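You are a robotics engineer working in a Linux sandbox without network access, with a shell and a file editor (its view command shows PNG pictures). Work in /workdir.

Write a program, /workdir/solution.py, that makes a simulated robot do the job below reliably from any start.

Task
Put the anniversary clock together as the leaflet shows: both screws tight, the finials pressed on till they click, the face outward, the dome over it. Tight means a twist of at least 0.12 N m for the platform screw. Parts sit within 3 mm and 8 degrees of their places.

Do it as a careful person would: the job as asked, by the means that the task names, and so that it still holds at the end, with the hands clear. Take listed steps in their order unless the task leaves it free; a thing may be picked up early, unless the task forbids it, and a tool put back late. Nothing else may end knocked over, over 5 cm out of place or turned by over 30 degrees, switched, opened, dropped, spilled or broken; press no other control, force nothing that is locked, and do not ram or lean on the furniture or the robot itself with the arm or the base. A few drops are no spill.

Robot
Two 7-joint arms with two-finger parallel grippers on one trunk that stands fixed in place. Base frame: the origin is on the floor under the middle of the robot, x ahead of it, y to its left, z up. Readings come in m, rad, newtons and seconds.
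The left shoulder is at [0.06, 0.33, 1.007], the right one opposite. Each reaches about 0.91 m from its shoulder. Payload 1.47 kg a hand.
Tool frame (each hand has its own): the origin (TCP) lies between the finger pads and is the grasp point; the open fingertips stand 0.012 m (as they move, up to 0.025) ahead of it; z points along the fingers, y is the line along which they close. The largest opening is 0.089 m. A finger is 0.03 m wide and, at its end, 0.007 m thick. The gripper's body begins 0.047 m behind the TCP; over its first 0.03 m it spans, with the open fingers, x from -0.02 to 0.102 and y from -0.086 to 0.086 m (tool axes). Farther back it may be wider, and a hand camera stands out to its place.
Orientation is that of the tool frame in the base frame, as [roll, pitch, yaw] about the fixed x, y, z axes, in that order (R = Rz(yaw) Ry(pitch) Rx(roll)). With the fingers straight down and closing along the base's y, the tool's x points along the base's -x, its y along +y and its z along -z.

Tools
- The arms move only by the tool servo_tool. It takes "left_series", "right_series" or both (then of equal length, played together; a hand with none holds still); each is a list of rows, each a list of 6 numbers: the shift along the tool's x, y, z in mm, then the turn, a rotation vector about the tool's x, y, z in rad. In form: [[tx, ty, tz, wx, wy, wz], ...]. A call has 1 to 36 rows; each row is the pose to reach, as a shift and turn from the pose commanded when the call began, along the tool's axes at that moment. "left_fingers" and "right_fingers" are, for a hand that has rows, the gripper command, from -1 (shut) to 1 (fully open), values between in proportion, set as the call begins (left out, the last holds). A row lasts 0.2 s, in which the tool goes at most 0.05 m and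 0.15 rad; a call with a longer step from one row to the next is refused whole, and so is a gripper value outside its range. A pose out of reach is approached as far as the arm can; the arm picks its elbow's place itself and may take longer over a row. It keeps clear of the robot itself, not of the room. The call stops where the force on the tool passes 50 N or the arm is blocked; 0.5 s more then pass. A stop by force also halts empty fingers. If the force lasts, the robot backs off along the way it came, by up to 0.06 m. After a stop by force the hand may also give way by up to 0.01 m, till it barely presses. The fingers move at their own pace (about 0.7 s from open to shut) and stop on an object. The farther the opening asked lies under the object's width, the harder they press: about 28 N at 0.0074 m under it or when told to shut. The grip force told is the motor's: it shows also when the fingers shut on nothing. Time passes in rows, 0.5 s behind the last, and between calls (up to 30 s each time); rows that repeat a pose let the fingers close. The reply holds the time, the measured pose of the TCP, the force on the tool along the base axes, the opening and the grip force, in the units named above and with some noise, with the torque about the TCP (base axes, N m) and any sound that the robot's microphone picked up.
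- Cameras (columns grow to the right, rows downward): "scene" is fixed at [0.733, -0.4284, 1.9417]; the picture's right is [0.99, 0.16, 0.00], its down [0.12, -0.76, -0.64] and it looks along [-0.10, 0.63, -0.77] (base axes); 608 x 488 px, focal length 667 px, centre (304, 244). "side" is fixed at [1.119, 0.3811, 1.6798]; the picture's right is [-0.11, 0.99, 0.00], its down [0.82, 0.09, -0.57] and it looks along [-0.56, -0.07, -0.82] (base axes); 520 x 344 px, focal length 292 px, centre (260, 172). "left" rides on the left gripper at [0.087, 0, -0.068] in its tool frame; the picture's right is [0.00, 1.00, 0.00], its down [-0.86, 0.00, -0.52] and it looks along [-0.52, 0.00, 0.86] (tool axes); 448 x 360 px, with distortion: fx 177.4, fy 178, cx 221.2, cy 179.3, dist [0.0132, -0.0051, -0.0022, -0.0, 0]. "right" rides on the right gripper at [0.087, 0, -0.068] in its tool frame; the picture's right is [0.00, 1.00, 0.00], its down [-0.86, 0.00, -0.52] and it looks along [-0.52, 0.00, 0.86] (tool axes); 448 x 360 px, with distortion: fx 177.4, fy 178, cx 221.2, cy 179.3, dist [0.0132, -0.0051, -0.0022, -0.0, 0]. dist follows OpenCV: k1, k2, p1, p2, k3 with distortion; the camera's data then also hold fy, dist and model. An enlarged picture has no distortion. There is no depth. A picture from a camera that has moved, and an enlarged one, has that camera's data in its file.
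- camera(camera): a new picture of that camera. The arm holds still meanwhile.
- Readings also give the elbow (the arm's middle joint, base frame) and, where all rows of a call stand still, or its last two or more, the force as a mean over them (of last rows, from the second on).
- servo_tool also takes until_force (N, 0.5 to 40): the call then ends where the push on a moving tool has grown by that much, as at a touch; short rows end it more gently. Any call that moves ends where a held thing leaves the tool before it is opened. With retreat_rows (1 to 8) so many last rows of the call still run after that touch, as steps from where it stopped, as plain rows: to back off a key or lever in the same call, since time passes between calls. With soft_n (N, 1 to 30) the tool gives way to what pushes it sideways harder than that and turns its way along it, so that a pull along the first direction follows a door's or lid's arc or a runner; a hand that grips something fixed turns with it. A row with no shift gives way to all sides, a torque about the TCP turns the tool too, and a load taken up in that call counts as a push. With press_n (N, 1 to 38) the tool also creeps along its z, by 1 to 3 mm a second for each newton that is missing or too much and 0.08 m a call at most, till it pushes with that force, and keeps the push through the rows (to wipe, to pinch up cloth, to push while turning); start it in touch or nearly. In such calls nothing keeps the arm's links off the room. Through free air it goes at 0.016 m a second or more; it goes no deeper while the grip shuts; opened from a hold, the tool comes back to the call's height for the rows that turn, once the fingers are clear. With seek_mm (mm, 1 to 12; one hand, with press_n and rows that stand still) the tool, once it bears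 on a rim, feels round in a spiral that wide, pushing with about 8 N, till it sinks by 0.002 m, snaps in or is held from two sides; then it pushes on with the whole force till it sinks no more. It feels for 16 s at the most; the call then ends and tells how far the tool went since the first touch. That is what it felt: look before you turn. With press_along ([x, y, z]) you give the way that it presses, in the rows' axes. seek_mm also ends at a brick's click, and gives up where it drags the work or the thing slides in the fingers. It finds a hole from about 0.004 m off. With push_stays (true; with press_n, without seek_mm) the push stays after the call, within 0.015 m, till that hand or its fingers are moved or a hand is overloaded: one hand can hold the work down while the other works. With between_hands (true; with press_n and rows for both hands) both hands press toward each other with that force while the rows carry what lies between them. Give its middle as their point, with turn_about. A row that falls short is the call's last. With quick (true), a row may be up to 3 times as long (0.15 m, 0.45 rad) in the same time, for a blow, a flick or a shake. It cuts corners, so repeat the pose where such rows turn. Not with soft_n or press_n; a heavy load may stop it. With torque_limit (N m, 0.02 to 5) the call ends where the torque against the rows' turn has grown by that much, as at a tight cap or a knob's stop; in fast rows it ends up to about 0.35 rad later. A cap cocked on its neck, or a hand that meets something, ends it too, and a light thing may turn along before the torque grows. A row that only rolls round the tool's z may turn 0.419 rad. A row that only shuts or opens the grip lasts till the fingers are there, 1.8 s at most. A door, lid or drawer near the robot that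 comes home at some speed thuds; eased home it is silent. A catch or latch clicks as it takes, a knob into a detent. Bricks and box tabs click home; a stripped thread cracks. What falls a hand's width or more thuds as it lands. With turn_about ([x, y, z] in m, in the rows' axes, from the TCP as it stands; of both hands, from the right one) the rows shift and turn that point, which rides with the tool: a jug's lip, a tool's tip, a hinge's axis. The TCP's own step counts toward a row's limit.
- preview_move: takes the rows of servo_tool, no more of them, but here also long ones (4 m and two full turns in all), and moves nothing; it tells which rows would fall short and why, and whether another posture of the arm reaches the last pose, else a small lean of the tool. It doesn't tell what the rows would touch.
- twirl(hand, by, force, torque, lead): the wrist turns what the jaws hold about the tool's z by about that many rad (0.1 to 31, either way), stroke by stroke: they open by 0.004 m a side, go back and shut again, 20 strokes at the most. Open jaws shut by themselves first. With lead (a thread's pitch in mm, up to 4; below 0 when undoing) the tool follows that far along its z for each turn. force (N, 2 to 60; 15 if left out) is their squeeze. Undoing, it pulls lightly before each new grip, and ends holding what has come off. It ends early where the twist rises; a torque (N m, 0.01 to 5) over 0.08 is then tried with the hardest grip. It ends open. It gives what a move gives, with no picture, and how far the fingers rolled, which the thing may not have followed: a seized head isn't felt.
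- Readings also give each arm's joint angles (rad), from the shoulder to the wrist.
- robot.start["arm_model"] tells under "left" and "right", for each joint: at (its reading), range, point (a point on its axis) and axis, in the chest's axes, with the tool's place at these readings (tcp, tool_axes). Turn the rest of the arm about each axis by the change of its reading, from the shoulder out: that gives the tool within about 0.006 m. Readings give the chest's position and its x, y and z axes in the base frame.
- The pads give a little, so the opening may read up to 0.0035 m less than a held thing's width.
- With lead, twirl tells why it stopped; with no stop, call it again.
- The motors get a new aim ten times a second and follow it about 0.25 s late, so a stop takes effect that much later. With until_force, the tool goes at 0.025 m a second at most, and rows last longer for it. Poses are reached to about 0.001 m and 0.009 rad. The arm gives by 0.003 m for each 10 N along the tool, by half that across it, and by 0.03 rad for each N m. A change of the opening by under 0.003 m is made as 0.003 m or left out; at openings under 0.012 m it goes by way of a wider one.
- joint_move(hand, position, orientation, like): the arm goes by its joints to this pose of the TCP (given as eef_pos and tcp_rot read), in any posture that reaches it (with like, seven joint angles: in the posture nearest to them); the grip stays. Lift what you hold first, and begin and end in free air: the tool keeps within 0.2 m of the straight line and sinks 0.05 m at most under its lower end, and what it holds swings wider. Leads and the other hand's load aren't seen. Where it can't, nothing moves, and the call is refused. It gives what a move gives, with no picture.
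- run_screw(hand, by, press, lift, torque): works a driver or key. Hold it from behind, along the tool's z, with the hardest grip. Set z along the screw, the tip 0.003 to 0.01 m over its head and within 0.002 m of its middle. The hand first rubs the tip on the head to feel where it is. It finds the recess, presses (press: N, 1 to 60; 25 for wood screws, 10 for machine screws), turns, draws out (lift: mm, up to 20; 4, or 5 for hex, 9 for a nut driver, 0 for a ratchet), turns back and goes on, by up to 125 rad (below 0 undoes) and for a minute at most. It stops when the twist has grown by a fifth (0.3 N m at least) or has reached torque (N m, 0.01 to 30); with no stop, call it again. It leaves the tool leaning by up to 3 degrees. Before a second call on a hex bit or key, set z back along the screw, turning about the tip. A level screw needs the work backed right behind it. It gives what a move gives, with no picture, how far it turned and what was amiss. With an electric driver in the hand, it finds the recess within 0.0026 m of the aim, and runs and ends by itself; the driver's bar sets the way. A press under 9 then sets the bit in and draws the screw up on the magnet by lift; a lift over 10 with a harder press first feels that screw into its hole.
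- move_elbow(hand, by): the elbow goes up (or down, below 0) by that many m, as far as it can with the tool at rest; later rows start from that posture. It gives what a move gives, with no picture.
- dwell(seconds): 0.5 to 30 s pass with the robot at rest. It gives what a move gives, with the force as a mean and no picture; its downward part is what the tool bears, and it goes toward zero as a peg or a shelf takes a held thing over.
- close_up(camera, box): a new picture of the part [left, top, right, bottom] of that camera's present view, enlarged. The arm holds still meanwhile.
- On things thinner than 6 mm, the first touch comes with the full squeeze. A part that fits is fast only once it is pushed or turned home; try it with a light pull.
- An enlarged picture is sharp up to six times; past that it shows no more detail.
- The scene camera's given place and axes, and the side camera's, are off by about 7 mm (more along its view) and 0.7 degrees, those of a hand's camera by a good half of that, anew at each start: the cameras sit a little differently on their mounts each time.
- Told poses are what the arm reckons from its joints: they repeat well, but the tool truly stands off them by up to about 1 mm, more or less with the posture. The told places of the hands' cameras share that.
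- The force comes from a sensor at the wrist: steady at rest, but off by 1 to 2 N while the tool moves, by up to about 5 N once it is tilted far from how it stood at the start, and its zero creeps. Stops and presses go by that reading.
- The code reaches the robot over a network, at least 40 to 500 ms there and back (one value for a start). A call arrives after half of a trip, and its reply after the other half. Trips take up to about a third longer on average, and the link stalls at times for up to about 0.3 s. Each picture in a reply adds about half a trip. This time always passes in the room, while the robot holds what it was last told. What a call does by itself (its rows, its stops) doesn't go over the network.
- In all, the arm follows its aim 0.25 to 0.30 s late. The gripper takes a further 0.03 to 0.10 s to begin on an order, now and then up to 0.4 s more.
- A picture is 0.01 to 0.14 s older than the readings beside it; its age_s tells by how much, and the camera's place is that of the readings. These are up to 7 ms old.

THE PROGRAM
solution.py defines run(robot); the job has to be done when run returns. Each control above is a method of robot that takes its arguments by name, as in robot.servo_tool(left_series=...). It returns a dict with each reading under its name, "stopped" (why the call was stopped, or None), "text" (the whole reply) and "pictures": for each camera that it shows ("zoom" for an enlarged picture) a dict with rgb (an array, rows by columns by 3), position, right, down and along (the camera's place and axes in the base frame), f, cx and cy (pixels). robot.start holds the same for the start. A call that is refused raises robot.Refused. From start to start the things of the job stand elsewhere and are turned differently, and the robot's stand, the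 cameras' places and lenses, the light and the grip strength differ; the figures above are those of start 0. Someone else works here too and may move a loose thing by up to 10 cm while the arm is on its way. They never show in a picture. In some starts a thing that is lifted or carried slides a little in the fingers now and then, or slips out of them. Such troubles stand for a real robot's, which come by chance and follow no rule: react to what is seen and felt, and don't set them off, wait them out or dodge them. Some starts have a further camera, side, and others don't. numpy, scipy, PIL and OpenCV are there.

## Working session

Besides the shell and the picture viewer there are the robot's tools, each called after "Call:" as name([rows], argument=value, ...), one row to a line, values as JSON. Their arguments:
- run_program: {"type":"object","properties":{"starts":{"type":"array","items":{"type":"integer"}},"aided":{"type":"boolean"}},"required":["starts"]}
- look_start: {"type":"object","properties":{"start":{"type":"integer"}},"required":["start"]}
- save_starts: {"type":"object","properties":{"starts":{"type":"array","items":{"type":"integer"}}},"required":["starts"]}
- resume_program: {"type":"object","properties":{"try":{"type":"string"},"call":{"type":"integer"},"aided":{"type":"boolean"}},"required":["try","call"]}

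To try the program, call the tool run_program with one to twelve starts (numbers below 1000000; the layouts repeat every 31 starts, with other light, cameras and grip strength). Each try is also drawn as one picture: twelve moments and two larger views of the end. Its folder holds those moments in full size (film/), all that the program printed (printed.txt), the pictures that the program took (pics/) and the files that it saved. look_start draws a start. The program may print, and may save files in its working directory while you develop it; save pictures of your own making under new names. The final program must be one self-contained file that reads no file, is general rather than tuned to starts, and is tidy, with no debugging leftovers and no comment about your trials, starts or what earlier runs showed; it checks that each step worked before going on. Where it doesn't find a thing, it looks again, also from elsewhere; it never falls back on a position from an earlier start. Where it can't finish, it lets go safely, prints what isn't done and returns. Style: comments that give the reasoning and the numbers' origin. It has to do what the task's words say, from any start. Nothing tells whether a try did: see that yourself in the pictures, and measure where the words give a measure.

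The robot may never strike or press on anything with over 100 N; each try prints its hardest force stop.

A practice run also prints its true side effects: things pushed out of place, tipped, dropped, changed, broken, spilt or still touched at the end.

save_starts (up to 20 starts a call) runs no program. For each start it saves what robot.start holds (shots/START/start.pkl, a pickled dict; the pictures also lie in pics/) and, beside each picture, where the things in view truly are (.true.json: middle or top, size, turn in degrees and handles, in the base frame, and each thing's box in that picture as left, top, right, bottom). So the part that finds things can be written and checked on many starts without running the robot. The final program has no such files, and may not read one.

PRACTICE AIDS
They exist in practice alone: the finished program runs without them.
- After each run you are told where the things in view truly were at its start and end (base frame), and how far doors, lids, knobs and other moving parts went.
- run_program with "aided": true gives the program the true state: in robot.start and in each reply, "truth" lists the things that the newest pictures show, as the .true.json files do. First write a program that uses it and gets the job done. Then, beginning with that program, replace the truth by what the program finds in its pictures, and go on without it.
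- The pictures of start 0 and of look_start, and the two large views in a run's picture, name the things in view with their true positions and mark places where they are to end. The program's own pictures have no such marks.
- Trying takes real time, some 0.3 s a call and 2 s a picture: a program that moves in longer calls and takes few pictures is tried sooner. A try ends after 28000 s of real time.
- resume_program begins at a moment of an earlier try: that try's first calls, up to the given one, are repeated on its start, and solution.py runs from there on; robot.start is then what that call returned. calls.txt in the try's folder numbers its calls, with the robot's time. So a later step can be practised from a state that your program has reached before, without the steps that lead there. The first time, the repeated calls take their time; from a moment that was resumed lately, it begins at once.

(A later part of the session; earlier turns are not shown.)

View /tmp/a.png

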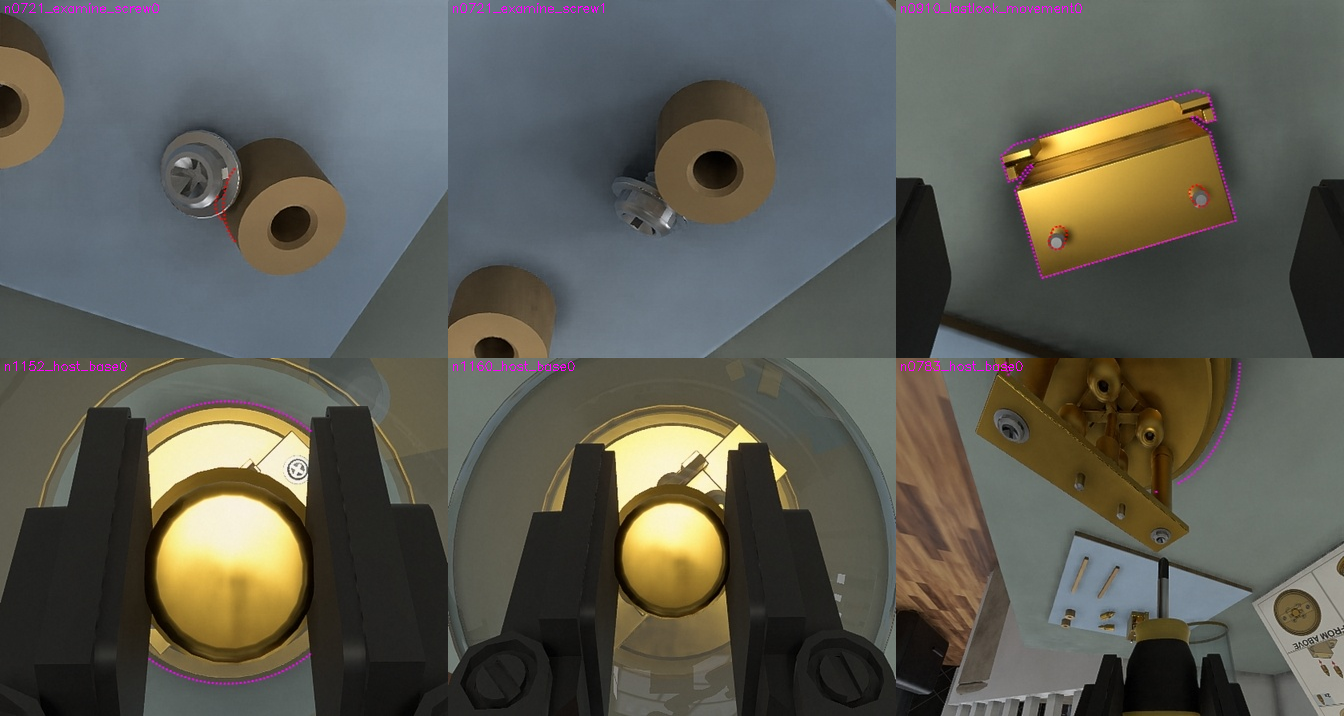

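```bash
cd /workdir; wc -l src/*.py
```

```text
   100 src/a_geom.py
    87 src/b_solid.py
   197 src/c_models.py
   246 src/d_vision.py
   229 src/e_arm.py
   464 src/f_world.py
   288 src/g_find.py
   572 src/h_hands.py
   751 src/i_job.py
  2934 total
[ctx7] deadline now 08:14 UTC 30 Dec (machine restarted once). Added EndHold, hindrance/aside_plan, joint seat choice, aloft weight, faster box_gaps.
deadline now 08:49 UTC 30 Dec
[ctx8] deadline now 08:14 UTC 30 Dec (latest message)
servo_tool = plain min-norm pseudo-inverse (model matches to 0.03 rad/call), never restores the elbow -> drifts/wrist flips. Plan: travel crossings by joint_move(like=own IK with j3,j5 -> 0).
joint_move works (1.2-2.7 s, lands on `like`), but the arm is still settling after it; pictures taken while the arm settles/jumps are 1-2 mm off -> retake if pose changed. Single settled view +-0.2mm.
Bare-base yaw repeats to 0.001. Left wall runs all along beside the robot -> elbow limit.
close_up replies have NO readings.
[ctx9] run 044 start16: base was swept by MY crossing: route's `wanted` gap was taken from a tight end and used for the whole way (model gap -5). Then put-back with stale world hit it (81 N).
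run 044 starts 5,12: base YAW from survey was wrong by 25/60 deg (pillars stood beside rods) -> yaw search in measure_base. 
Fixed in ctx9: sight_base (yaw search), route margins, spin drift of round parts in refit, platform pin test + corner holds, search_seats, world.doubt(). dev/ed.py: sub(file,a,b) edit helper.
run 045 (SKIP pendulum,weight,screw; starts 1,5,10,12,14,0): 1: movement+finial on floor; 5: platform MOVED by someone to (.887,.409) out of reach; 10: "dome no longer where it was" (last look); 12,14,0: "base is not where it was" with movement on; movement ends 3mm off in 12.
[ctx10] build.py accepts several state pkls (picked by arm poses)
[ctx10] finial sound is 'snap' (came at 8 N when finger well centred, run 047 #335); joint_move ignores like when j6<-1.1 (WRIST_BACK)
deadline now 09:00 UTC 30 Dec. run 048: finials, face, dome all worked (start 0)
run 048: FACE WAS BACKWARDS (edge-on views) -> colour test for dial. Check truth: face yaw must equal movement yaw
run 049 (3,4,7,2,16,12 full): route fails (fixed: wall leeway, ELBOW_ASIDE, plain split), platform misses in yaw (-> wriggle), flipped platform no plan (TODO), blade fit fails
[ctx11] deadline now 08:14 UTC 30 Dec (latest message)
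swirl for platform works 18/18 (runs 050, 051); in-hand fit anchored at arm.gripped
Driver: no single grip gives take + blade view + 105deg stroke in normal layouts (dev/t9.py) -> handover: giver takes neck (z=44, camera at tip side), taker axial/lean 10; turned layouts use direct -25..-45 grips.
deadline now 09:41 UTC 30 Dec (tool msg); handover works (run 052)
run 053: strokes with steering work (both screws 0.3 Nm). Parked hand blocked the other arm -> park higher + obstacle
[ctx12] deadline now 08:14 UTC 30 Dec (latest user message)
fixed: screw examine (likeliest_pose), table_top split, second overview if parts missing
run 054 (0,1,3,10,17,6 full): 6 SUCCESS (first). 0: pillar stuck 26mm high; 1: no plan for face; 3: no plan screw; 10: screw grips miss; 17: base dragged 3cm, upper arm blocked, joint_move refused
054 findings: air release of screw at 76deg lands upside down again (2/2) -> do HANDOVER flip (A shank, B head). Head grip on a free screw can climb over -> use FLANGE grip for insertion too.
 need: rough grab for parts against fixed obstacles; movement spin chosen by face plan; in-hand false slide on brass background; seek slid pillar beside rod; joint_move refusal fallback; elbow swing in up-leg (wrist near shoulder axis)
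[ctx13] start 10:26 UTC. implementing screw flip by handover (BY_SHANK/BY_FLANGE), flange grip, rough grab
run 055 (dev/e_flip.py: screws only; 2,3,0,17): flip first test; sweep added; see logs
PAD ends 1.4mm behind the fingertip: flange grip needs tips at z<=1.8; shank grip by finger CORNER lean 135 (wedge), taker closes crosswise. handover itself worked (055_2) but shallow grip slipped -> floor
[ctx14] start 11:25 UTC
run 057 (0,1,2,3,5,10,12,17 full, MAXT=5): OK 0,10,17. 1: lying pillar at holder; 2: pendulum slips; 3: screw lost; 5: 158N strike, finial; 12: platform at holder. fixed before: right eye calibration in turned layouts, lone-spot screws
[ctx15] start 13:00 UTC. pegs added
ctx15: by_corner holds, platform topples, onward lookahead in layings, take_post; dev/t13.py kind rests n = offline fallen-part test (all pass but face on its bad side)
```

```bash
cd /workdir; cat src/i_job.py
```

```text
# ---------------------------------------------------------------- the job

class Seat:
    """Where a part goes on its host, and how far above that place it meets its socket, pin or rod (mm)."""

    def __init__(self, name, host, place, entry, clear=None):
        self.kind, self.host, self.offset = KINDS[name], host, shift(*np.array(place) * MM)
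        self.entry, self.clear = entry * MM, (clear or entry) * MM    # from clear up it can move sideways
        self.release = SHANK * MM - 0.6 * MM if name == "screw" else 0.0    # a screw is let go before it is in
        self.thing, self.snug, self.tight = None, False, False


def leaflet_steps():
    platform = PLINTH + PILLAR_HEIGHT
    return [Seat("pendulum", "base", (0, 0, PLINTH), 7),
            *[Seat("weight", "pendulum", (x * ARM_PIN, y * ARM_PIN, ARM_TOP), 13.3)
              for x, y in ((1, 1), (-1, -1), (1, -1), (-1, 1))],
            *[Seat("pillar", "base", (s * ROD, 0, PLINTH), ROD_TOP - PLINTH) for s in SIDES],
            Seat("platform", "base", (0, 0, platform), ROD_TOP - platform),
            *[Seat("screw", "base", (s * ROD, 0, platform + PLATFORM_THICK - SHANK), SHANK) for s in SIDES],
            Seat("movement", "platform", (0, 0, PLATFORM_THICK), 8.3),
            *[Seat("finial", "movement", (s * 17, 2, CASE_TOP), 6.5) for s in SIDES],
            Seat("face", "movement", (0, -13, 3), 18.3),
            Seat("dome", "base", (0, 0, LEDGE), PLINTH - LEDGE, 150)]


def laid_level(thing):
    """The same pose for a round part, spun so that its y axis is level: pads then close level on it too."""
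    T = thing.pose
    if thing.kind.round and abs(T[2, 2]) < 0.9995:
        return frame(T[:3, 3], T[:3, 2], UP)
    return T


def grounded(solid, pose):
    """A part's attitude as a rest: with its middle over the origin, and just clear of height zero."""
    return shift(*-apply(pose, solid.middle)[:2], MM - apply(pose, solid.points)[:, 2].min()) @ pose


def topples(pose):
    """Ways to stand a platform that has fallen over on an end or an edge, so that it tips onto its flat underside."""
    along = unit(pose[:3, 0] * [1, 1, 0])
    swings = [0.45 * along] + [by * np.cross(UP, along) for by in (1.85, 2.0, 2.15)]
    for T in (grounded(PLATFORM, turn(*s * by) @ pose) for by in swings for s in SIDES):
        if T[2, 2] > 0.2:    # it falls away from its pins, and is to land in the middle of its spot
            yield shift(*0.65 * apply(T, PLATFORM.middle)[2] * unit(T[:3, 2] * [1, 1, 0])) @ T, 1 - 2 * T[2, 2]


class Planner(Scout):
    def __init__(self, robot):
        super().__init__(robot)
        self.seats = leaflet_steps()
        self.screws = [seat for seat in self.seats if seat.kind.name == "screw"]
        self.cradle = None    # how the screwdriver lay on its board
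        self.detours = 0      # since a part was last fitted; each makes the next one less welcome
        self.latest = None    # the plan being carried out

    def host(self, seat):
        return next((other.thing for other in self.seats if other.kind.name == seat.host), self.base)

    def goal(self, seat):
        return self.host(seat).pose @ seat.offset

    def takes(self, arm, thing, grips, skew=0.0):
        """With a skew, the fingers come wider open and turned by that much, and swing the part round as they close."""
        about, poses = shift(*thing.middle), laid_level(thing) @ thing.kind.symmetry
        poses = np.concatenate([about @ turn(z=yaw) @ inv(about) @ poses for yaw in {skew, -skew}])
        spare = OPEN_BY + 1.4 * min(thing.solid.radius, 0.025) * np.sin(skew)
        return Stances(arm, self.room(arm, [thing]), grips, poses, 0.04, spare, 10 * skew)

    def puts(self, arm, things, seat):
        # From low down the camera sees neither pin nor hole.
        grips = [g for g in seat.kind.grips if not g.point[0] and g.camera_high and (seat.kind.name != "screw" or g.axial)]
        turns = spins(2) if seat.kind.name == "movement" else seat.kind.symmetry
        poses, costs = raised(self.goal(seat), seat.release) @ turns, 0.0
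        if seat.kind.name == "movement":
            # It fits either way round; but with its front turned right away, the wrist can't bring the face round to it.
            for face in self.loose(KINDS["face"]):
                away = unit((poses[0, :3, 3] - self.nearer_arm(face.middle).shoulder) * [1, 1, 0])
                costs = np.where(-poses[:, :3, 1] @ away > 0.7, np.inf, 0)
        costs = costs + np.array([[4 * max(-g.pose[2, 0] - 0.4, 0)] for g in grips])
        return Stances(arm, self.room(arm, things), grips, poses, seat.clear + 0.025, LET_GO_BY, costs)

    def spots(self, thing, arms, away_from):
        """Free, flat places on the table where these arms work at ease, and their costs."""
        world = self.world
        radius = max(lengths(apply(rest, thing.solid.points)[:, :2]).max() for rest in thing.kind.rests)
        # Clear of the walls, and no nearer to the table's edge than the boards are: a round part may roll.
        grid = np.array(list(itertools.product(np.arange(radius - 0.6, 0.6 - radius, 0.01),
                                               np.arange(radius - 0.13, 0.25, 0.01), [0])))
        places, rim = apply(world.centre, grid), ConvexHull(world.top).equations
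        places[:, 2] = world.ground(places)
        points = Room(world, [thing]).fine
        room = cKDTree(points[:, :2]).query(places[:, :2])[0] - radius
        tall = cKDTree(points[points[:, 2] > world.table + 0.05, :2]).query(places[:, :2])[0] - radius
        cost = (10 * np.maximum(0.04 - room, 0) + 8 * np.maximum(0.11 - tall, 0) + 5 * np.maximum(-0.06 - grid[:, 1], 0)
                + 10 * np.maximum(np.abs(grid[:, 0]) - 0.4, 0) + 0.5 * lengths(places - thing.middle))
        cost[(room < 0.006) | ((places[:, :2] @ rim[:, :2].T + rim[:, 2]).max(1) > -radius - 0.02)] = np.inf
        for arm in arms:
            cost += 12 * np.maximum(lengths((places - arm.shoulder)[:, :2]) - 0.62 - 2 * radius, 0)
        for other in away_from:    # and off the side from which a hand comes to it
            near = other.middle + np.outer([0, 0.06, 0.12], unit(self.nearer_arm(other.middle).shoulder - other.middle))
            apart = lengths((places[:, None] - near)[..., :2]).min(1)
            cost += 15 * np.maximum(0.06 + 2 * radius + 0.8 * other.solid.radius - apart, 0)
        if away_from:
            cost[lengths((places - thing.middle)[:, :2]) < 0.05] = np.inf
        chosen = []
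        for i in np.argsort(cost):
            if len(chosen) < 6 and np.isfinite(cost[i]) and all(norm(places[i] - places[k]) > 0.035 for k in chosen):
                chosen.append(i)
        return places[chosen], cost[chosen]

    @staticmethod
    def handier_rests(thing):
        """The ways to set a part down that are no worse than its present one, and their costs."""
        kind, now = thing.kind, thing.kind.nearest_rest(thing.pose)
        rests = [(rest, 2.5 * k) for k, rest in enumerate(kind.rests[:now + 1])]
        # The fingers are 31 mm wide, so a small part that is turned far over hangs clear of the table and is let go there.
        if kind.name == "weight" and now:
            rests += [(raised(kind.rests[0], height * MM), height / 8) for height in (5, 8)]
        return rests

    def layings(self, arm, thing, grips, rests, fitter, away_from=(), onward=()):
        """The stances for setting a part down on a free spot, in one of these rests; onward are those at its seats."""
        kind, options = thing.kind, [(thing.pose, np.inf, 0)]
        for place, cost in zip(*self.spots(thing, {arm, fitter}, away_from)):
            to_fitter = unit((fitter.shoulder - place) * [1, 1, 0])
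            for (rest, more), yaw, flip in itertools.product(rests, ROUND, spins(2) if kind.round else kind.symmetry):
                pose = shift(*place) @ yaw @ rest @ flip
                # A part that leans or lies is easiest to stand up if its top is toward the shoulder.
                askew = norm(pose[:2, 2]) - pose[:3, 2] @ to_fitter
                unchanged = angle(pose[:3, 2], thing.pose[:3, 2]) < 0.4 and norm(place - thing.middle) < 0.07
                options.append((pose, cost + 4 * unchanged, more + 0.6 * askew))
        (poses, costs, awkward), room = map(np.array, zip(*options)), self.room(arm, [thing])
        # One that is left lying had better be able to go straight on to a seat from there.
        lying, ways = (poses[:, 2, 2] < 0.5) & bool(onward), []
        alike = kind.symmetry[np.abs(kind.symmetry[:, 1, 1]) > 0.999] if kind.round else kind.symmetry
        for puts, like in itertools.product(onward if lying.any() else (), alike):
            takes = Stances(puts.arm, room, puts.grips, poses @ like, 0.04, OPEN_BY)
            ways += [(takes, g, puts.grips[g].cost + puts.best(g)[0])
                     for g in np.flatnonzero(np.isfinite(takes.rough[:, lying].min(1) + puts.bound))]
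        awkward, costs = awkward + 2 * lying, costs + lying * self.detours
        hoped = np.where(lying, np.min([awkward] + [takes.rough[g] + rest for takes, g, rest in ways], axis=0), awkward)

        @functools.cache
        def let_down(k):
            best = awkward[k]
            for takes, g, rest in ways if lying[k] else ():
                if takes.rough[g, k] + rest < best:
                    best = min(best, takes.cost(g, k, best - rest) + rest)
            return best - hoped[k]

        return Stances(arm, room, grips, poses, 0.03, grips[0].let_go_by, costs + hoped, let_down)

    def staging_plan(self, arm, thing, fitter, away_from=(), onward=()):
        """Set the part down in a handier rest, or at least at a handier place."""
        kind, plan = thing.kind, Plan()
        if thing.solid is SCREW and thing.pose[2, 2] < -0.9 and not away_from:
            plan = best_plan(thing, self.takes(arm, thing, BY_SHANK))
            plan.passes_to = best_plan(thing, self.layings(self.other(arm), thing, BY_FLANGE, self.handier_rests(thing)[:2], fitter))
            plan.cost += plan.passes_to.cost / 4    # there is no other way, so it need not be handy
            if plan.cost < 6:
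                return plan
        puts = self.layings(arm, thing, kind.grips, self.handier_rests(thing), fitter, away_from, onward)
        swings = abs(thing.pose[2, 2]) < 0.99 if kind.round else kind.name != "platform"    # that one is too long
        for skew in (0, 0.3, 0.55):
            if plan.cost > puts.bound.min() + 10 * skew + 2 and (not skew or swings):
                plan = cheapest([plan, best_plan(thing, self.takes(arm, thing, kind.grips, skew), puts)])
        if plan.cost > 12 and thing.solid.radius < 0.06:
            plan = cheapest([plan, self.rough_plan(arm, thing, fitter, away_from)])
        return cheapest([Plan(), plan])

    def rough_plan(self, arm, thing, fitter, away_from):
        """Get hold of a part anyhow, and bring it into the open."""
        floors, rests = set(self.world.ground(apply(thing.pose, thing.solid.points))), [(grounded(thing.solid, thing.pose), 3)]
        choice = [thing.solid.middle], ROUND, (0, 0.25, 0.5)
        if thing.solid is PLATFORM:
            choice = [thing.solid.middle + [x, 0, 0] for x in (0, -0.036, 0.036)], spins(2), (0, 0.3, 0.55, 0.8, 0.95, 1.1)
            rests += list(topples(thing.pose)) if thing.kind.nearest_rest(thing.pose) else []
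        grips = [grip for floor in floors for grip in rough_grips(thing, floor, *choice)]
        if not grips:
            return Plan()
        return best_plan(thing, Stances(arm, self.room(arm, [thing]), grips, thing.pose[None], 0.04, OPEN_BY),
                         self.layings(arm, thing, grips, rests, fitter, away_from))

    def plan(self, arms, things, seats):
        """The next carry. Of like parts the most awkward goes first, while it still has the choice of seats.

        It goes straight to a seat if that is nearly as easy as the seat allows; else it is set down for a better grip.
        """
        puts = {(arm, seat): self.puts(arm, things, seat) for arm in self.arms for seat in seats}
        ideal, plans = cheapest(best_plan(None, put) for put in puts.values()), []
        for thing in things:
            takes = {arm: self.takes(arm, thing, puts[arm, seats[0]].grips) for arm in arms}
            plan = cheapest(best_plan(thing, takes[arm], puts[arm, seat], seat=seat) for arm in arms for seat in seats)
            if ideal.arm and plan.cost > ideal.cost + 2 + self.detours:
                detour = cheapest(self.staging_plan(arm, thing, ideal.arm, (), list(puts.values())) for arm in arms)
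                detour.cost += ideal.cost + 1
                plan = detour if detour.cost + self.detours < plan.cost else plan
            plans.append(plan)
        plan = max(plans, key=lambda plan: plan.cost if plan.arm else 0)
        self.note("plan", seats[0].kind.name, ideal.arm and ideal.arm.name, ideal.cost, plan.arm and plan.arm.name, plan.cost,
                  "direct" if plan.seat else "staged", plan.grip and to_row(inv(plan.grip.pose)) * 1000)
        return plan

    def aside_plan(self, arms, thing, wanted):
        """Out of the way of the wanted part above all, and of the clock and the other loose parts."""
        others = [other for other in self.world.parts if not other.host and other is not thing]
        return cheapest(self.staging_plan(arm, thing, arm, [wanted] + others) for arm in arms)

    def hindrance(self, thing, planning, cost):
        """A loose neighbour that, put aside, makes a plan much cheaper; alone if possible, else as the first of several."""
        parts = self.world.parts
        near = sorted((other for other in parts if not other.host and other not in (self.base, thing)),
                      key=lambda other: norm((other.middle - thing.middle)[:2]) - 1.8 * other.solid.radius)[:3]
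        asides = [plan for other in near for plan in [self.aside_plan(self.arms, other, thing)] if plan.arm]
        for gone, aside in itertools.product(([], [plan.thing for plan in asides]), asides):
            self.world.parts = [other for other in parts if other not in gone + [aside.thing]]
            self.world.parts.append(part(aside.thing.kind.name, aside.put))
            freed = planning(self.arms, [thing]).cost
            self.world.parts = parts
            self.note("without", aside.thing.kind.name, len(gone), cost, freed)
            if freed < cost - 3:
                return aside.thing
        return None

    def driver_plan(self, arms, driver):
        """How to take the driver and give it a stroke on each screw that is still to be tightened; with one hand if it can."""
        def strokes(arm, grips):
            return [Strokes(arm, self.room(arm, [driver]), grips, raised(self.goal(seat), 0.006) @ ROUND, 0.026, 0)
                    for seat in self.screws if not seat.tight]

        # With the camera on the handle's side, the handle would hide the blade.
        grips, plans = [g for g in driver.kind.grips if g.camera_high and g.pose[2, 0] < 0], []
< truncated lines 235-487 >
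...)
            touched = bool(arm.play(poses[1:], until_force=force)) or touched
            self.note("lowered", touched, (arm.pose[:3, 3] - tool(0)[:3, 3]) * 1000, arm.reading("force"))
            # After a touch the arm gives way a little, so a seated part reads up to 1.5 mm high.
            if self.short_by(arm, tool) < min(well_on, 2.2 * MM):
                return touched
            if seat.kind.name == "platform":    # a firm push on one end would only tilt it between the pads
                return self.swirl(arm, seat, tool, unloaded)
        if self.short_by(arm, tool) > well_on:
            why = arm.play([arm.aim] * 2, press_n=8, seek_mm=2, press_along=[float(v) for v in -arm.pose[2, :3]])
            self.note("sought", why, (arm.pose[:3, 3] - tool(0)[:3, 3]) * 1000, arm.reading("force"))
        # Farther aside than the seek goes, it has slid down beside its pin.
        return self.short_by(arm, tool) < well_on and norm((arm.pose - tool(0))[:2, 3]) < 3 * MM

    def swirl(self, arm, seat, tool, unloaded):
        """The platform has to meet both rods at once. Under a light push it is led round and turned to and fro."""
        seated = max(seat.entry / 2, self.short_by(arm, tool) - 0.85 * seat.entry)
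        for radius in (0.6, 1.0, 1.4, 1.0):
            middle = raised(tool(0) @ arm.held[1], self.short_by(arm, tool))
            poses = [shift(*radius * MM * level(way)) @ middle @ turn(z=0.014 * radius * np.sin(2.5 * way)) @ inv(arm.held[1])
                     for way in np.linspace(0, 4 * np.pi, 24)]
            arm.play(poses, press_n=max(unloaded + 3, 1), press_along=[float(v) for v in -arm.pose[2, :3]])
            self.note("swirled", radius, (arm.pose[:3, 3] - tool(0)[:3, 3]) * 1000, arm.reading("force"), unloaded)
            if self.short_by(arm, tool) < seated:
                return True
        return False

    def press_home(self, seat):
        """Press on the finial's point with the end of a finger, harder and harder, till it clicks."""
        point = np.array([0, 0, FINIAL.high[2]])
        grips = [Grip(shift(*point) @ turn(y=np.pi + lean) @ shift(0, s * FINGER_END, -fingertip(0)), point, 0, 8 * abs(lean))
                 for lean in (0, 0.1, -0.1, 0.2, -0.2) for s in SIDES]
        plan = cheapest(best_plan(None, Stances(arm, self.room(arm, [seat.thing]), grips, self.goal(seat) @ ROUND, 0.012, 0))
                        for arm in self.arms)
        if not plan.arm:
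            raise Trouble("no hand reaches the finial")
        arm, spin = plan.arm, inv(self.goal(seat)) @ plan.put

        def tool(height):
            return raised(self.goal(seat) @ spin @ plan.grip.pose, height)

        self.travel(arm, tool(0.02), tool(0.012), opening=0)
        self.measure_host(arm, seat)
        self.move(arm, tool(0.012), tool(0.008), step=0.004)
        self.link.sounds = ""
        arm.go(tool(-0.003), step=MM, until_force=2)
        self.note("touched", plan.cost, (arm.pose[:3, 3] - tool(0)[:3, 3]) * 1000, arm.reading("force"), arm.opening)
        # Under load the arm gives sideways too, which would cock the finial on its pin; so each step steers back.
        end, pushed = apply(inv(plan.grip.pose), point), np.zeros(3)
        first = apply(arm.pose, end)
        for k in range(1, 30):
            drift = apply(arm.pose, end) - first
            if self.link.clicked or arm.reading("force")[2] > 43 or norm(drift) > 4 * MM:
                break
            step = np.r_[pushed[:2] / (k + 1) - drift[:2], -0.7 * MM]
            arm.nudge(step)
            pushed += step
            self.note("pressed", pushed * 1000, (apply(arm.pose, end) - first) * 1000, arm.reading("force"))
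        arm.nudge(0.002 * UP - pushed)
        self.move(arm, raised(arm.aim, 0.025), step=0.008)
        seat.snug = self.link.clicked
        self.confirm(arm, seat)

    def confirm(self, arm, seat):
        """See that the part has come to sit in its place; if not, it counts as loose again."""
        thing, views = seat.thing, []
        for prior in (belief([0.001, 0.001, 0.001, 0.02, 0.02, 0.03]), FREE, FREE):
            views.append(self.look(arm, thing.middle, thing.solid.radius, views) if views
                         else self.snap(arm, thing.middle, thing.solid.radius + 0.008))
            pose, share = self.refit(thing, views, prior, 2 * MM)
            off, tilt = norm(apply(pose, thing.solid.middle) - thing.middle), angle(pose[:3, 2], thing.pose[:3, 2])
            self.note("confirm", thing, pose, views[-1:], share, to_row(inv(thing.pose) @ pose) * 1000)
            if thing.solid is DOME:    # its height hardly shows from above, but was felt
                off = norm((pose - thing.pose)[:2, 3])
            if share > 0.4 and off < 2.2 * MM and (tilt < 0.06 or thing.solid is WEIGHT) and (
                    thing.solid is not PLATFORM or all(self.sight_mark(arm, screw) is not None for screw in self.screws)):
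                return
        thing.pose, thing.host, seat.thing = pose, None, None
        if share < 0.4:
            raise Trouble(f"the {seat.kind.name} has not stayed in its place")

    # ------------------------------------------------------------ the screws

    def stand(self, arm, seat, tool):
        """Stand the screw in the mouth of its rod; it goes in by a millimetre or so, and must then be turned."""
        touched = arm.go(tool(-0.001), step=0.8 * MM, until_force=3)
        self.note("stood", bool(touched), (arm.pose[:3, 3] - tool(0)[:3, 3]) * 1000, arm.reading("force"))
        return touched and self.short_by(arm, tool) < SHANK * MM + 1.2 * MM

    def run_down(self, seat):
        """Turn the screw with the fingertips till its flange meets the platform."""
        top, along = apply(self.goal(seat), [0, 0, SHANK * MM]), self.goal(seat)[:3, 0]
        arm, T = min(((arm, frame(top, -UP, s * along)) for arm in self.arms for s in SIDES),
                     key=lambda pair: pair[0].strain(raised(pair[1], 0.04), 1) + norm(pair[0].pose[:3, 3] - top))

        def tool(height, opening):
            return raised(T, height + fingertip(opening))

        # The head's straight flank is only 2 mm high, so the tips first feel for the platform beside it.
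        self.travel(arm, tool(0.03, 0.018), tool(0.012, 0.018), opening=0.018)
        self.move(arm, tool(0.004, 0.018), step=0.004)
        why = arm.go(tool(-0.003, 0.018), step=0.8 * MM, until_force=2)
        floor = (arm.pose[:3, 3] - tool(0, arm.opening)[:3, 3])[2]
        self.note("platform at", bool(why), floor * 1000, arm.opening, arm.reading("force"))
        self.move(arm, tool(floor + 0.01, 0.009), tool(floor + 0.0034, 0.009), step=0.004)
        arm.grip(0)
        self.note("head", arm.opening, (arm.pose[:3, 3] - tool(floor, arm.opening)[:3, 3]) * 1000, arm.reading("force"))
        if abs(arm.opening - 0.009) > 1.5 * MM:
            seat.thing.host = seat.thing = None
            raise Trouble("the screw does not stand in its hole")
        # Tips that are too low ride up on the flange, but too high ones slip over the head; so each turn starts low.
        for height in np.maximum(2.9 - 0.8 * np.arange(7), 0.2) * MM:
            arm.grip(0.015)
            self.move(arm, shift(*(tool(floor + height, 0.009) - arm.aim)[:3, 3]) @ arm.aim)
            why = arm.use("twirl", hand=arm.name, by=2 * np.pi, lead=0.8, force=20, torque=0.05)
            self.note("twirled", why, arm.opening, (arm.pose[:3, 3] - tool(floor, 0.009)[:3, 3]) * 1000, arm.twist(arm.pose))
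            seat.snug = "twist" in (why or "")
            if seat.snug:
                break
        arm.grip(0.018)
        self.move(arm, raised(arm.aim, 0.01), raised(arm.aim, 0.04), step=0.015)

    def tighten(self):
        plan = self.take(self.loose(KINDS["screwdriver"]), lambda arms, things: self.driver_plan(arms, things[0]))
        loose = [seat for seat in self.screws if not seat.tight]
        for seat, start in zip(loose, plan.poses[-len(loose):]):
            self.drive(plan.arm, seat, start)
        self.put_back(plan.arm)

    def stowed(self):
        home = self.world.boards[1].pose @ self.cradle
        return any(norm(driver.middle - apply(home, driver.solid.middle)) < 0.015
                   and angle(driver.pose[:3, 2], home[:3, 2]) < 0.25 for driver in self.loose(KINDS["screwdriver"]))

    def stow(self):
        plan = self.take(self.loose(KINDS["screwdriver"]), lambda arms, things: self.stowing_plan(arms, things[0]))
        self.set_down(plan.arm, plan.put)

    @staticmethod
    def load_on_tip(arm):
        """Force and torque at the driver's tip in the tool's axes, in which the sensor's bias stays the same."""
        force, torque = (arm.reading(key) @ arm.pose[:3, :3] for key in ("force", "ft_torque"))
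        return np.r_[force, torque - np.cross(arm.held[1][:3, 3], force)]

    def feel_length(self, arm, seat, tool):
        """One camera doesn't tell how far the tip stands out; a touch on the platform beside the screw does."""
        beside = shift(*0.35 * (self.base.pose - self.goal(seat))[:2, 3]) @ tool((SHANK * MM - SCREW.high[2]))
        self.move(arm, raised(beside, 0.016), raised(beside, 0.007), step=0.008)
        unloaded = arm.reading("force")[2]
        if not arm.go(raised(beside, -0.007), step=MM, until_force=2):
            raise Trouble("the driver's tip does not meet the platform")
        arm.play([arm.aim] * 6, press_n=max(unloaded + 3, 1), press_along=[float(v) for v in -arm.pose[2, :3]])
        longer = (arm.pose - beside)[2, 3]
        self.note("length", longer * 1000, arm.reading("force"), unloaded)
        arm.held = arm.held[0], arm.held[1] @ shift(z=-longer)
        self.move(arm, raised(arm.aim, 0.016), step=0.006)

    def drive(self, arm, seat, start):
        spin = inv(raised(self.goal(seat), 0.006)) @ start

        def tool(height):
            return raised(self.goal(seat) @ spin @ inv(arm.held[1]), SCREW.high[2] + height)

        self.travel(arm, tool(0.03), tool(0.012))
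        self.sight_blade(arm)
        self.measure_host(arm, seat)
        self.feel_length(arm, seat, tool)
        for _ in range(5):
            for _ in range(2):
                self.move(arm, tool(0.012))
                self.sight_blade(arm)
            self.aim_at(arm, [seat])
            self.line_up(arm, tool(0.003))
            self.link.call("dwell", seconds=1)
            zero = self.load_on_tip(arm)
            arm.go(tool(-0.006), step=MM, until_force=3)
            seat.tight = self.stroke(arm, apply(self.goal(seat), [0, 0, SCREW.high[2]]), zero)
            self.move(arm, raised(arm.aim, 0.006), raised(arm.aim, 0.016), step=0.004)
            if seat.tight:
                return
        raise Trouble("the screw does not get tight")

    def stroke(self, arm, head, zero):
        """Press the tip on the head and turn. Within a quarter turn its wings drop in; then the twist must rise."""
        tip, axis = arm.held[1][:3, 3], arm.held[1][:3, 2]
        unloaded = (arm.pose[:3, :3] @ zero[:3])[2]
        for press, step in [(3, 0), (6, 0), (9, 0)] + [(9, 0.13)] * 14:
            off = apply(arm.pose, tip) - head
            if norm(off[:2]) > 3.5 * MM or off[2] < -6 * MM:
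                return False
            # Under load the arm gives sideways, which would swing the driver between the pads; so each step steers back.
            row = np.r_[-0.8 * (off * [1, 1, 0]) @ arm.pose[:3, :3] / MM, -step * axis]
            arm.use("servo_tool", **{f"{arm.name}_series": [(row * k / 3).tolist() for k in (1, 2, 3)]},
                    press_n=max(unloaded + press, 1), press_along=(-axis).tolist(), turn_about=tip.tolist(), push_stays=True)
            self.note("stroke", (apply(arm.pose, tip) - head) * 1000, self.load_on_tip(arm)[:3] - zero[:3], (self.load_on_tip(arm) - zero)[3:] @ axis)
            # Well over the 0.12 N m asked for; at 0.3 N m the whole clock would begin to turn.
            if (self.load_on_tip(arm) - zero)[3:] @ axis > 0.21:
                return True
        return False


class Job(Fitter):
    TRIES = 9    # for each step; a part may need three carries even when nothing goes wrong

    def undone(self):
        """What is still to do, in the leaflet's order: (words, action)."""
        for name, like in itertools.groupby(self.seats, lambda seat: seat.kind.name):
            like = list(like)
            free = [seat for seat in like if not seat.thing]
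            for number, seat in enumerate(like, 1):
                if seat.thing and not seat.snug and name == "screw":
                    yield f"run down screw {number}", functools.partial(self.run_down, seat)
                if seat.thing and not seat.snug and name == "finial":
                    yield f"press finial {number} home", functools.partial(self.press_home, seat)
            if free:
                yield f"fit the {name} ({len(free)} to go)", functools.partial(self.bring, free)
            if name == "screw" and not all(screw.tight for screw in self.screws):
                yield "tighten the screws", self.tighten
        if self.cradle is not None and not self.stowed():
            yield "put the screwdriver back", self.stow

    def work(self):
        """After any trouble the hands are freed and the table is surveyed anew; if it goes on, from other sides."""
        tries, troubles, surveyed = collections.Counter(), 0, False
        for words, action in iter(lambda: next(self.undone(), None), None):
            tries[words] += 1
            if tries[words] > self.TRIES:
                return
            self.note("step", words)
            self.latest = None
            try:
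                if not self.world:
                    self.glance()
                if any(arm.held for arm in self.arms):
                    raise Trouble("a hand is not free")
                if not surveyed:
                    self.survey(afresh=troubles > 1)
                    surveyed = True
                action()
                troubles = 0
            except Trouble as trouble:
                print(f"While trying to {words}: {trouble}.")
                troubles, surveyed = troubles + 1, False
                if isinstance(trouble, Stuck) and self.latest:    # next time, rather with another lean of the hand
                    for grip in self.latest.thing.kind.grips:
                        grip.cost += 0.7 * (angle(grip.pose[:3, 2], self.latest.grip.pose[:3, 2]) < 0.1)
                if self.world:
                    self.free_hands()

    def finish(self):
        if self.world:
            self.free_hands()
            for arm in self.arms:
                with contextlib.suppress(Trouble):
                    self.park(arm)
        left = [words for words, _ in self.undone()]
        print("Not done: " + "; ".join(left) + "." if left else "The clock is put together.")


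def run(robot):
    job = Job(robot)
    try:
        job.work()
    finally:
        job.finish()
```

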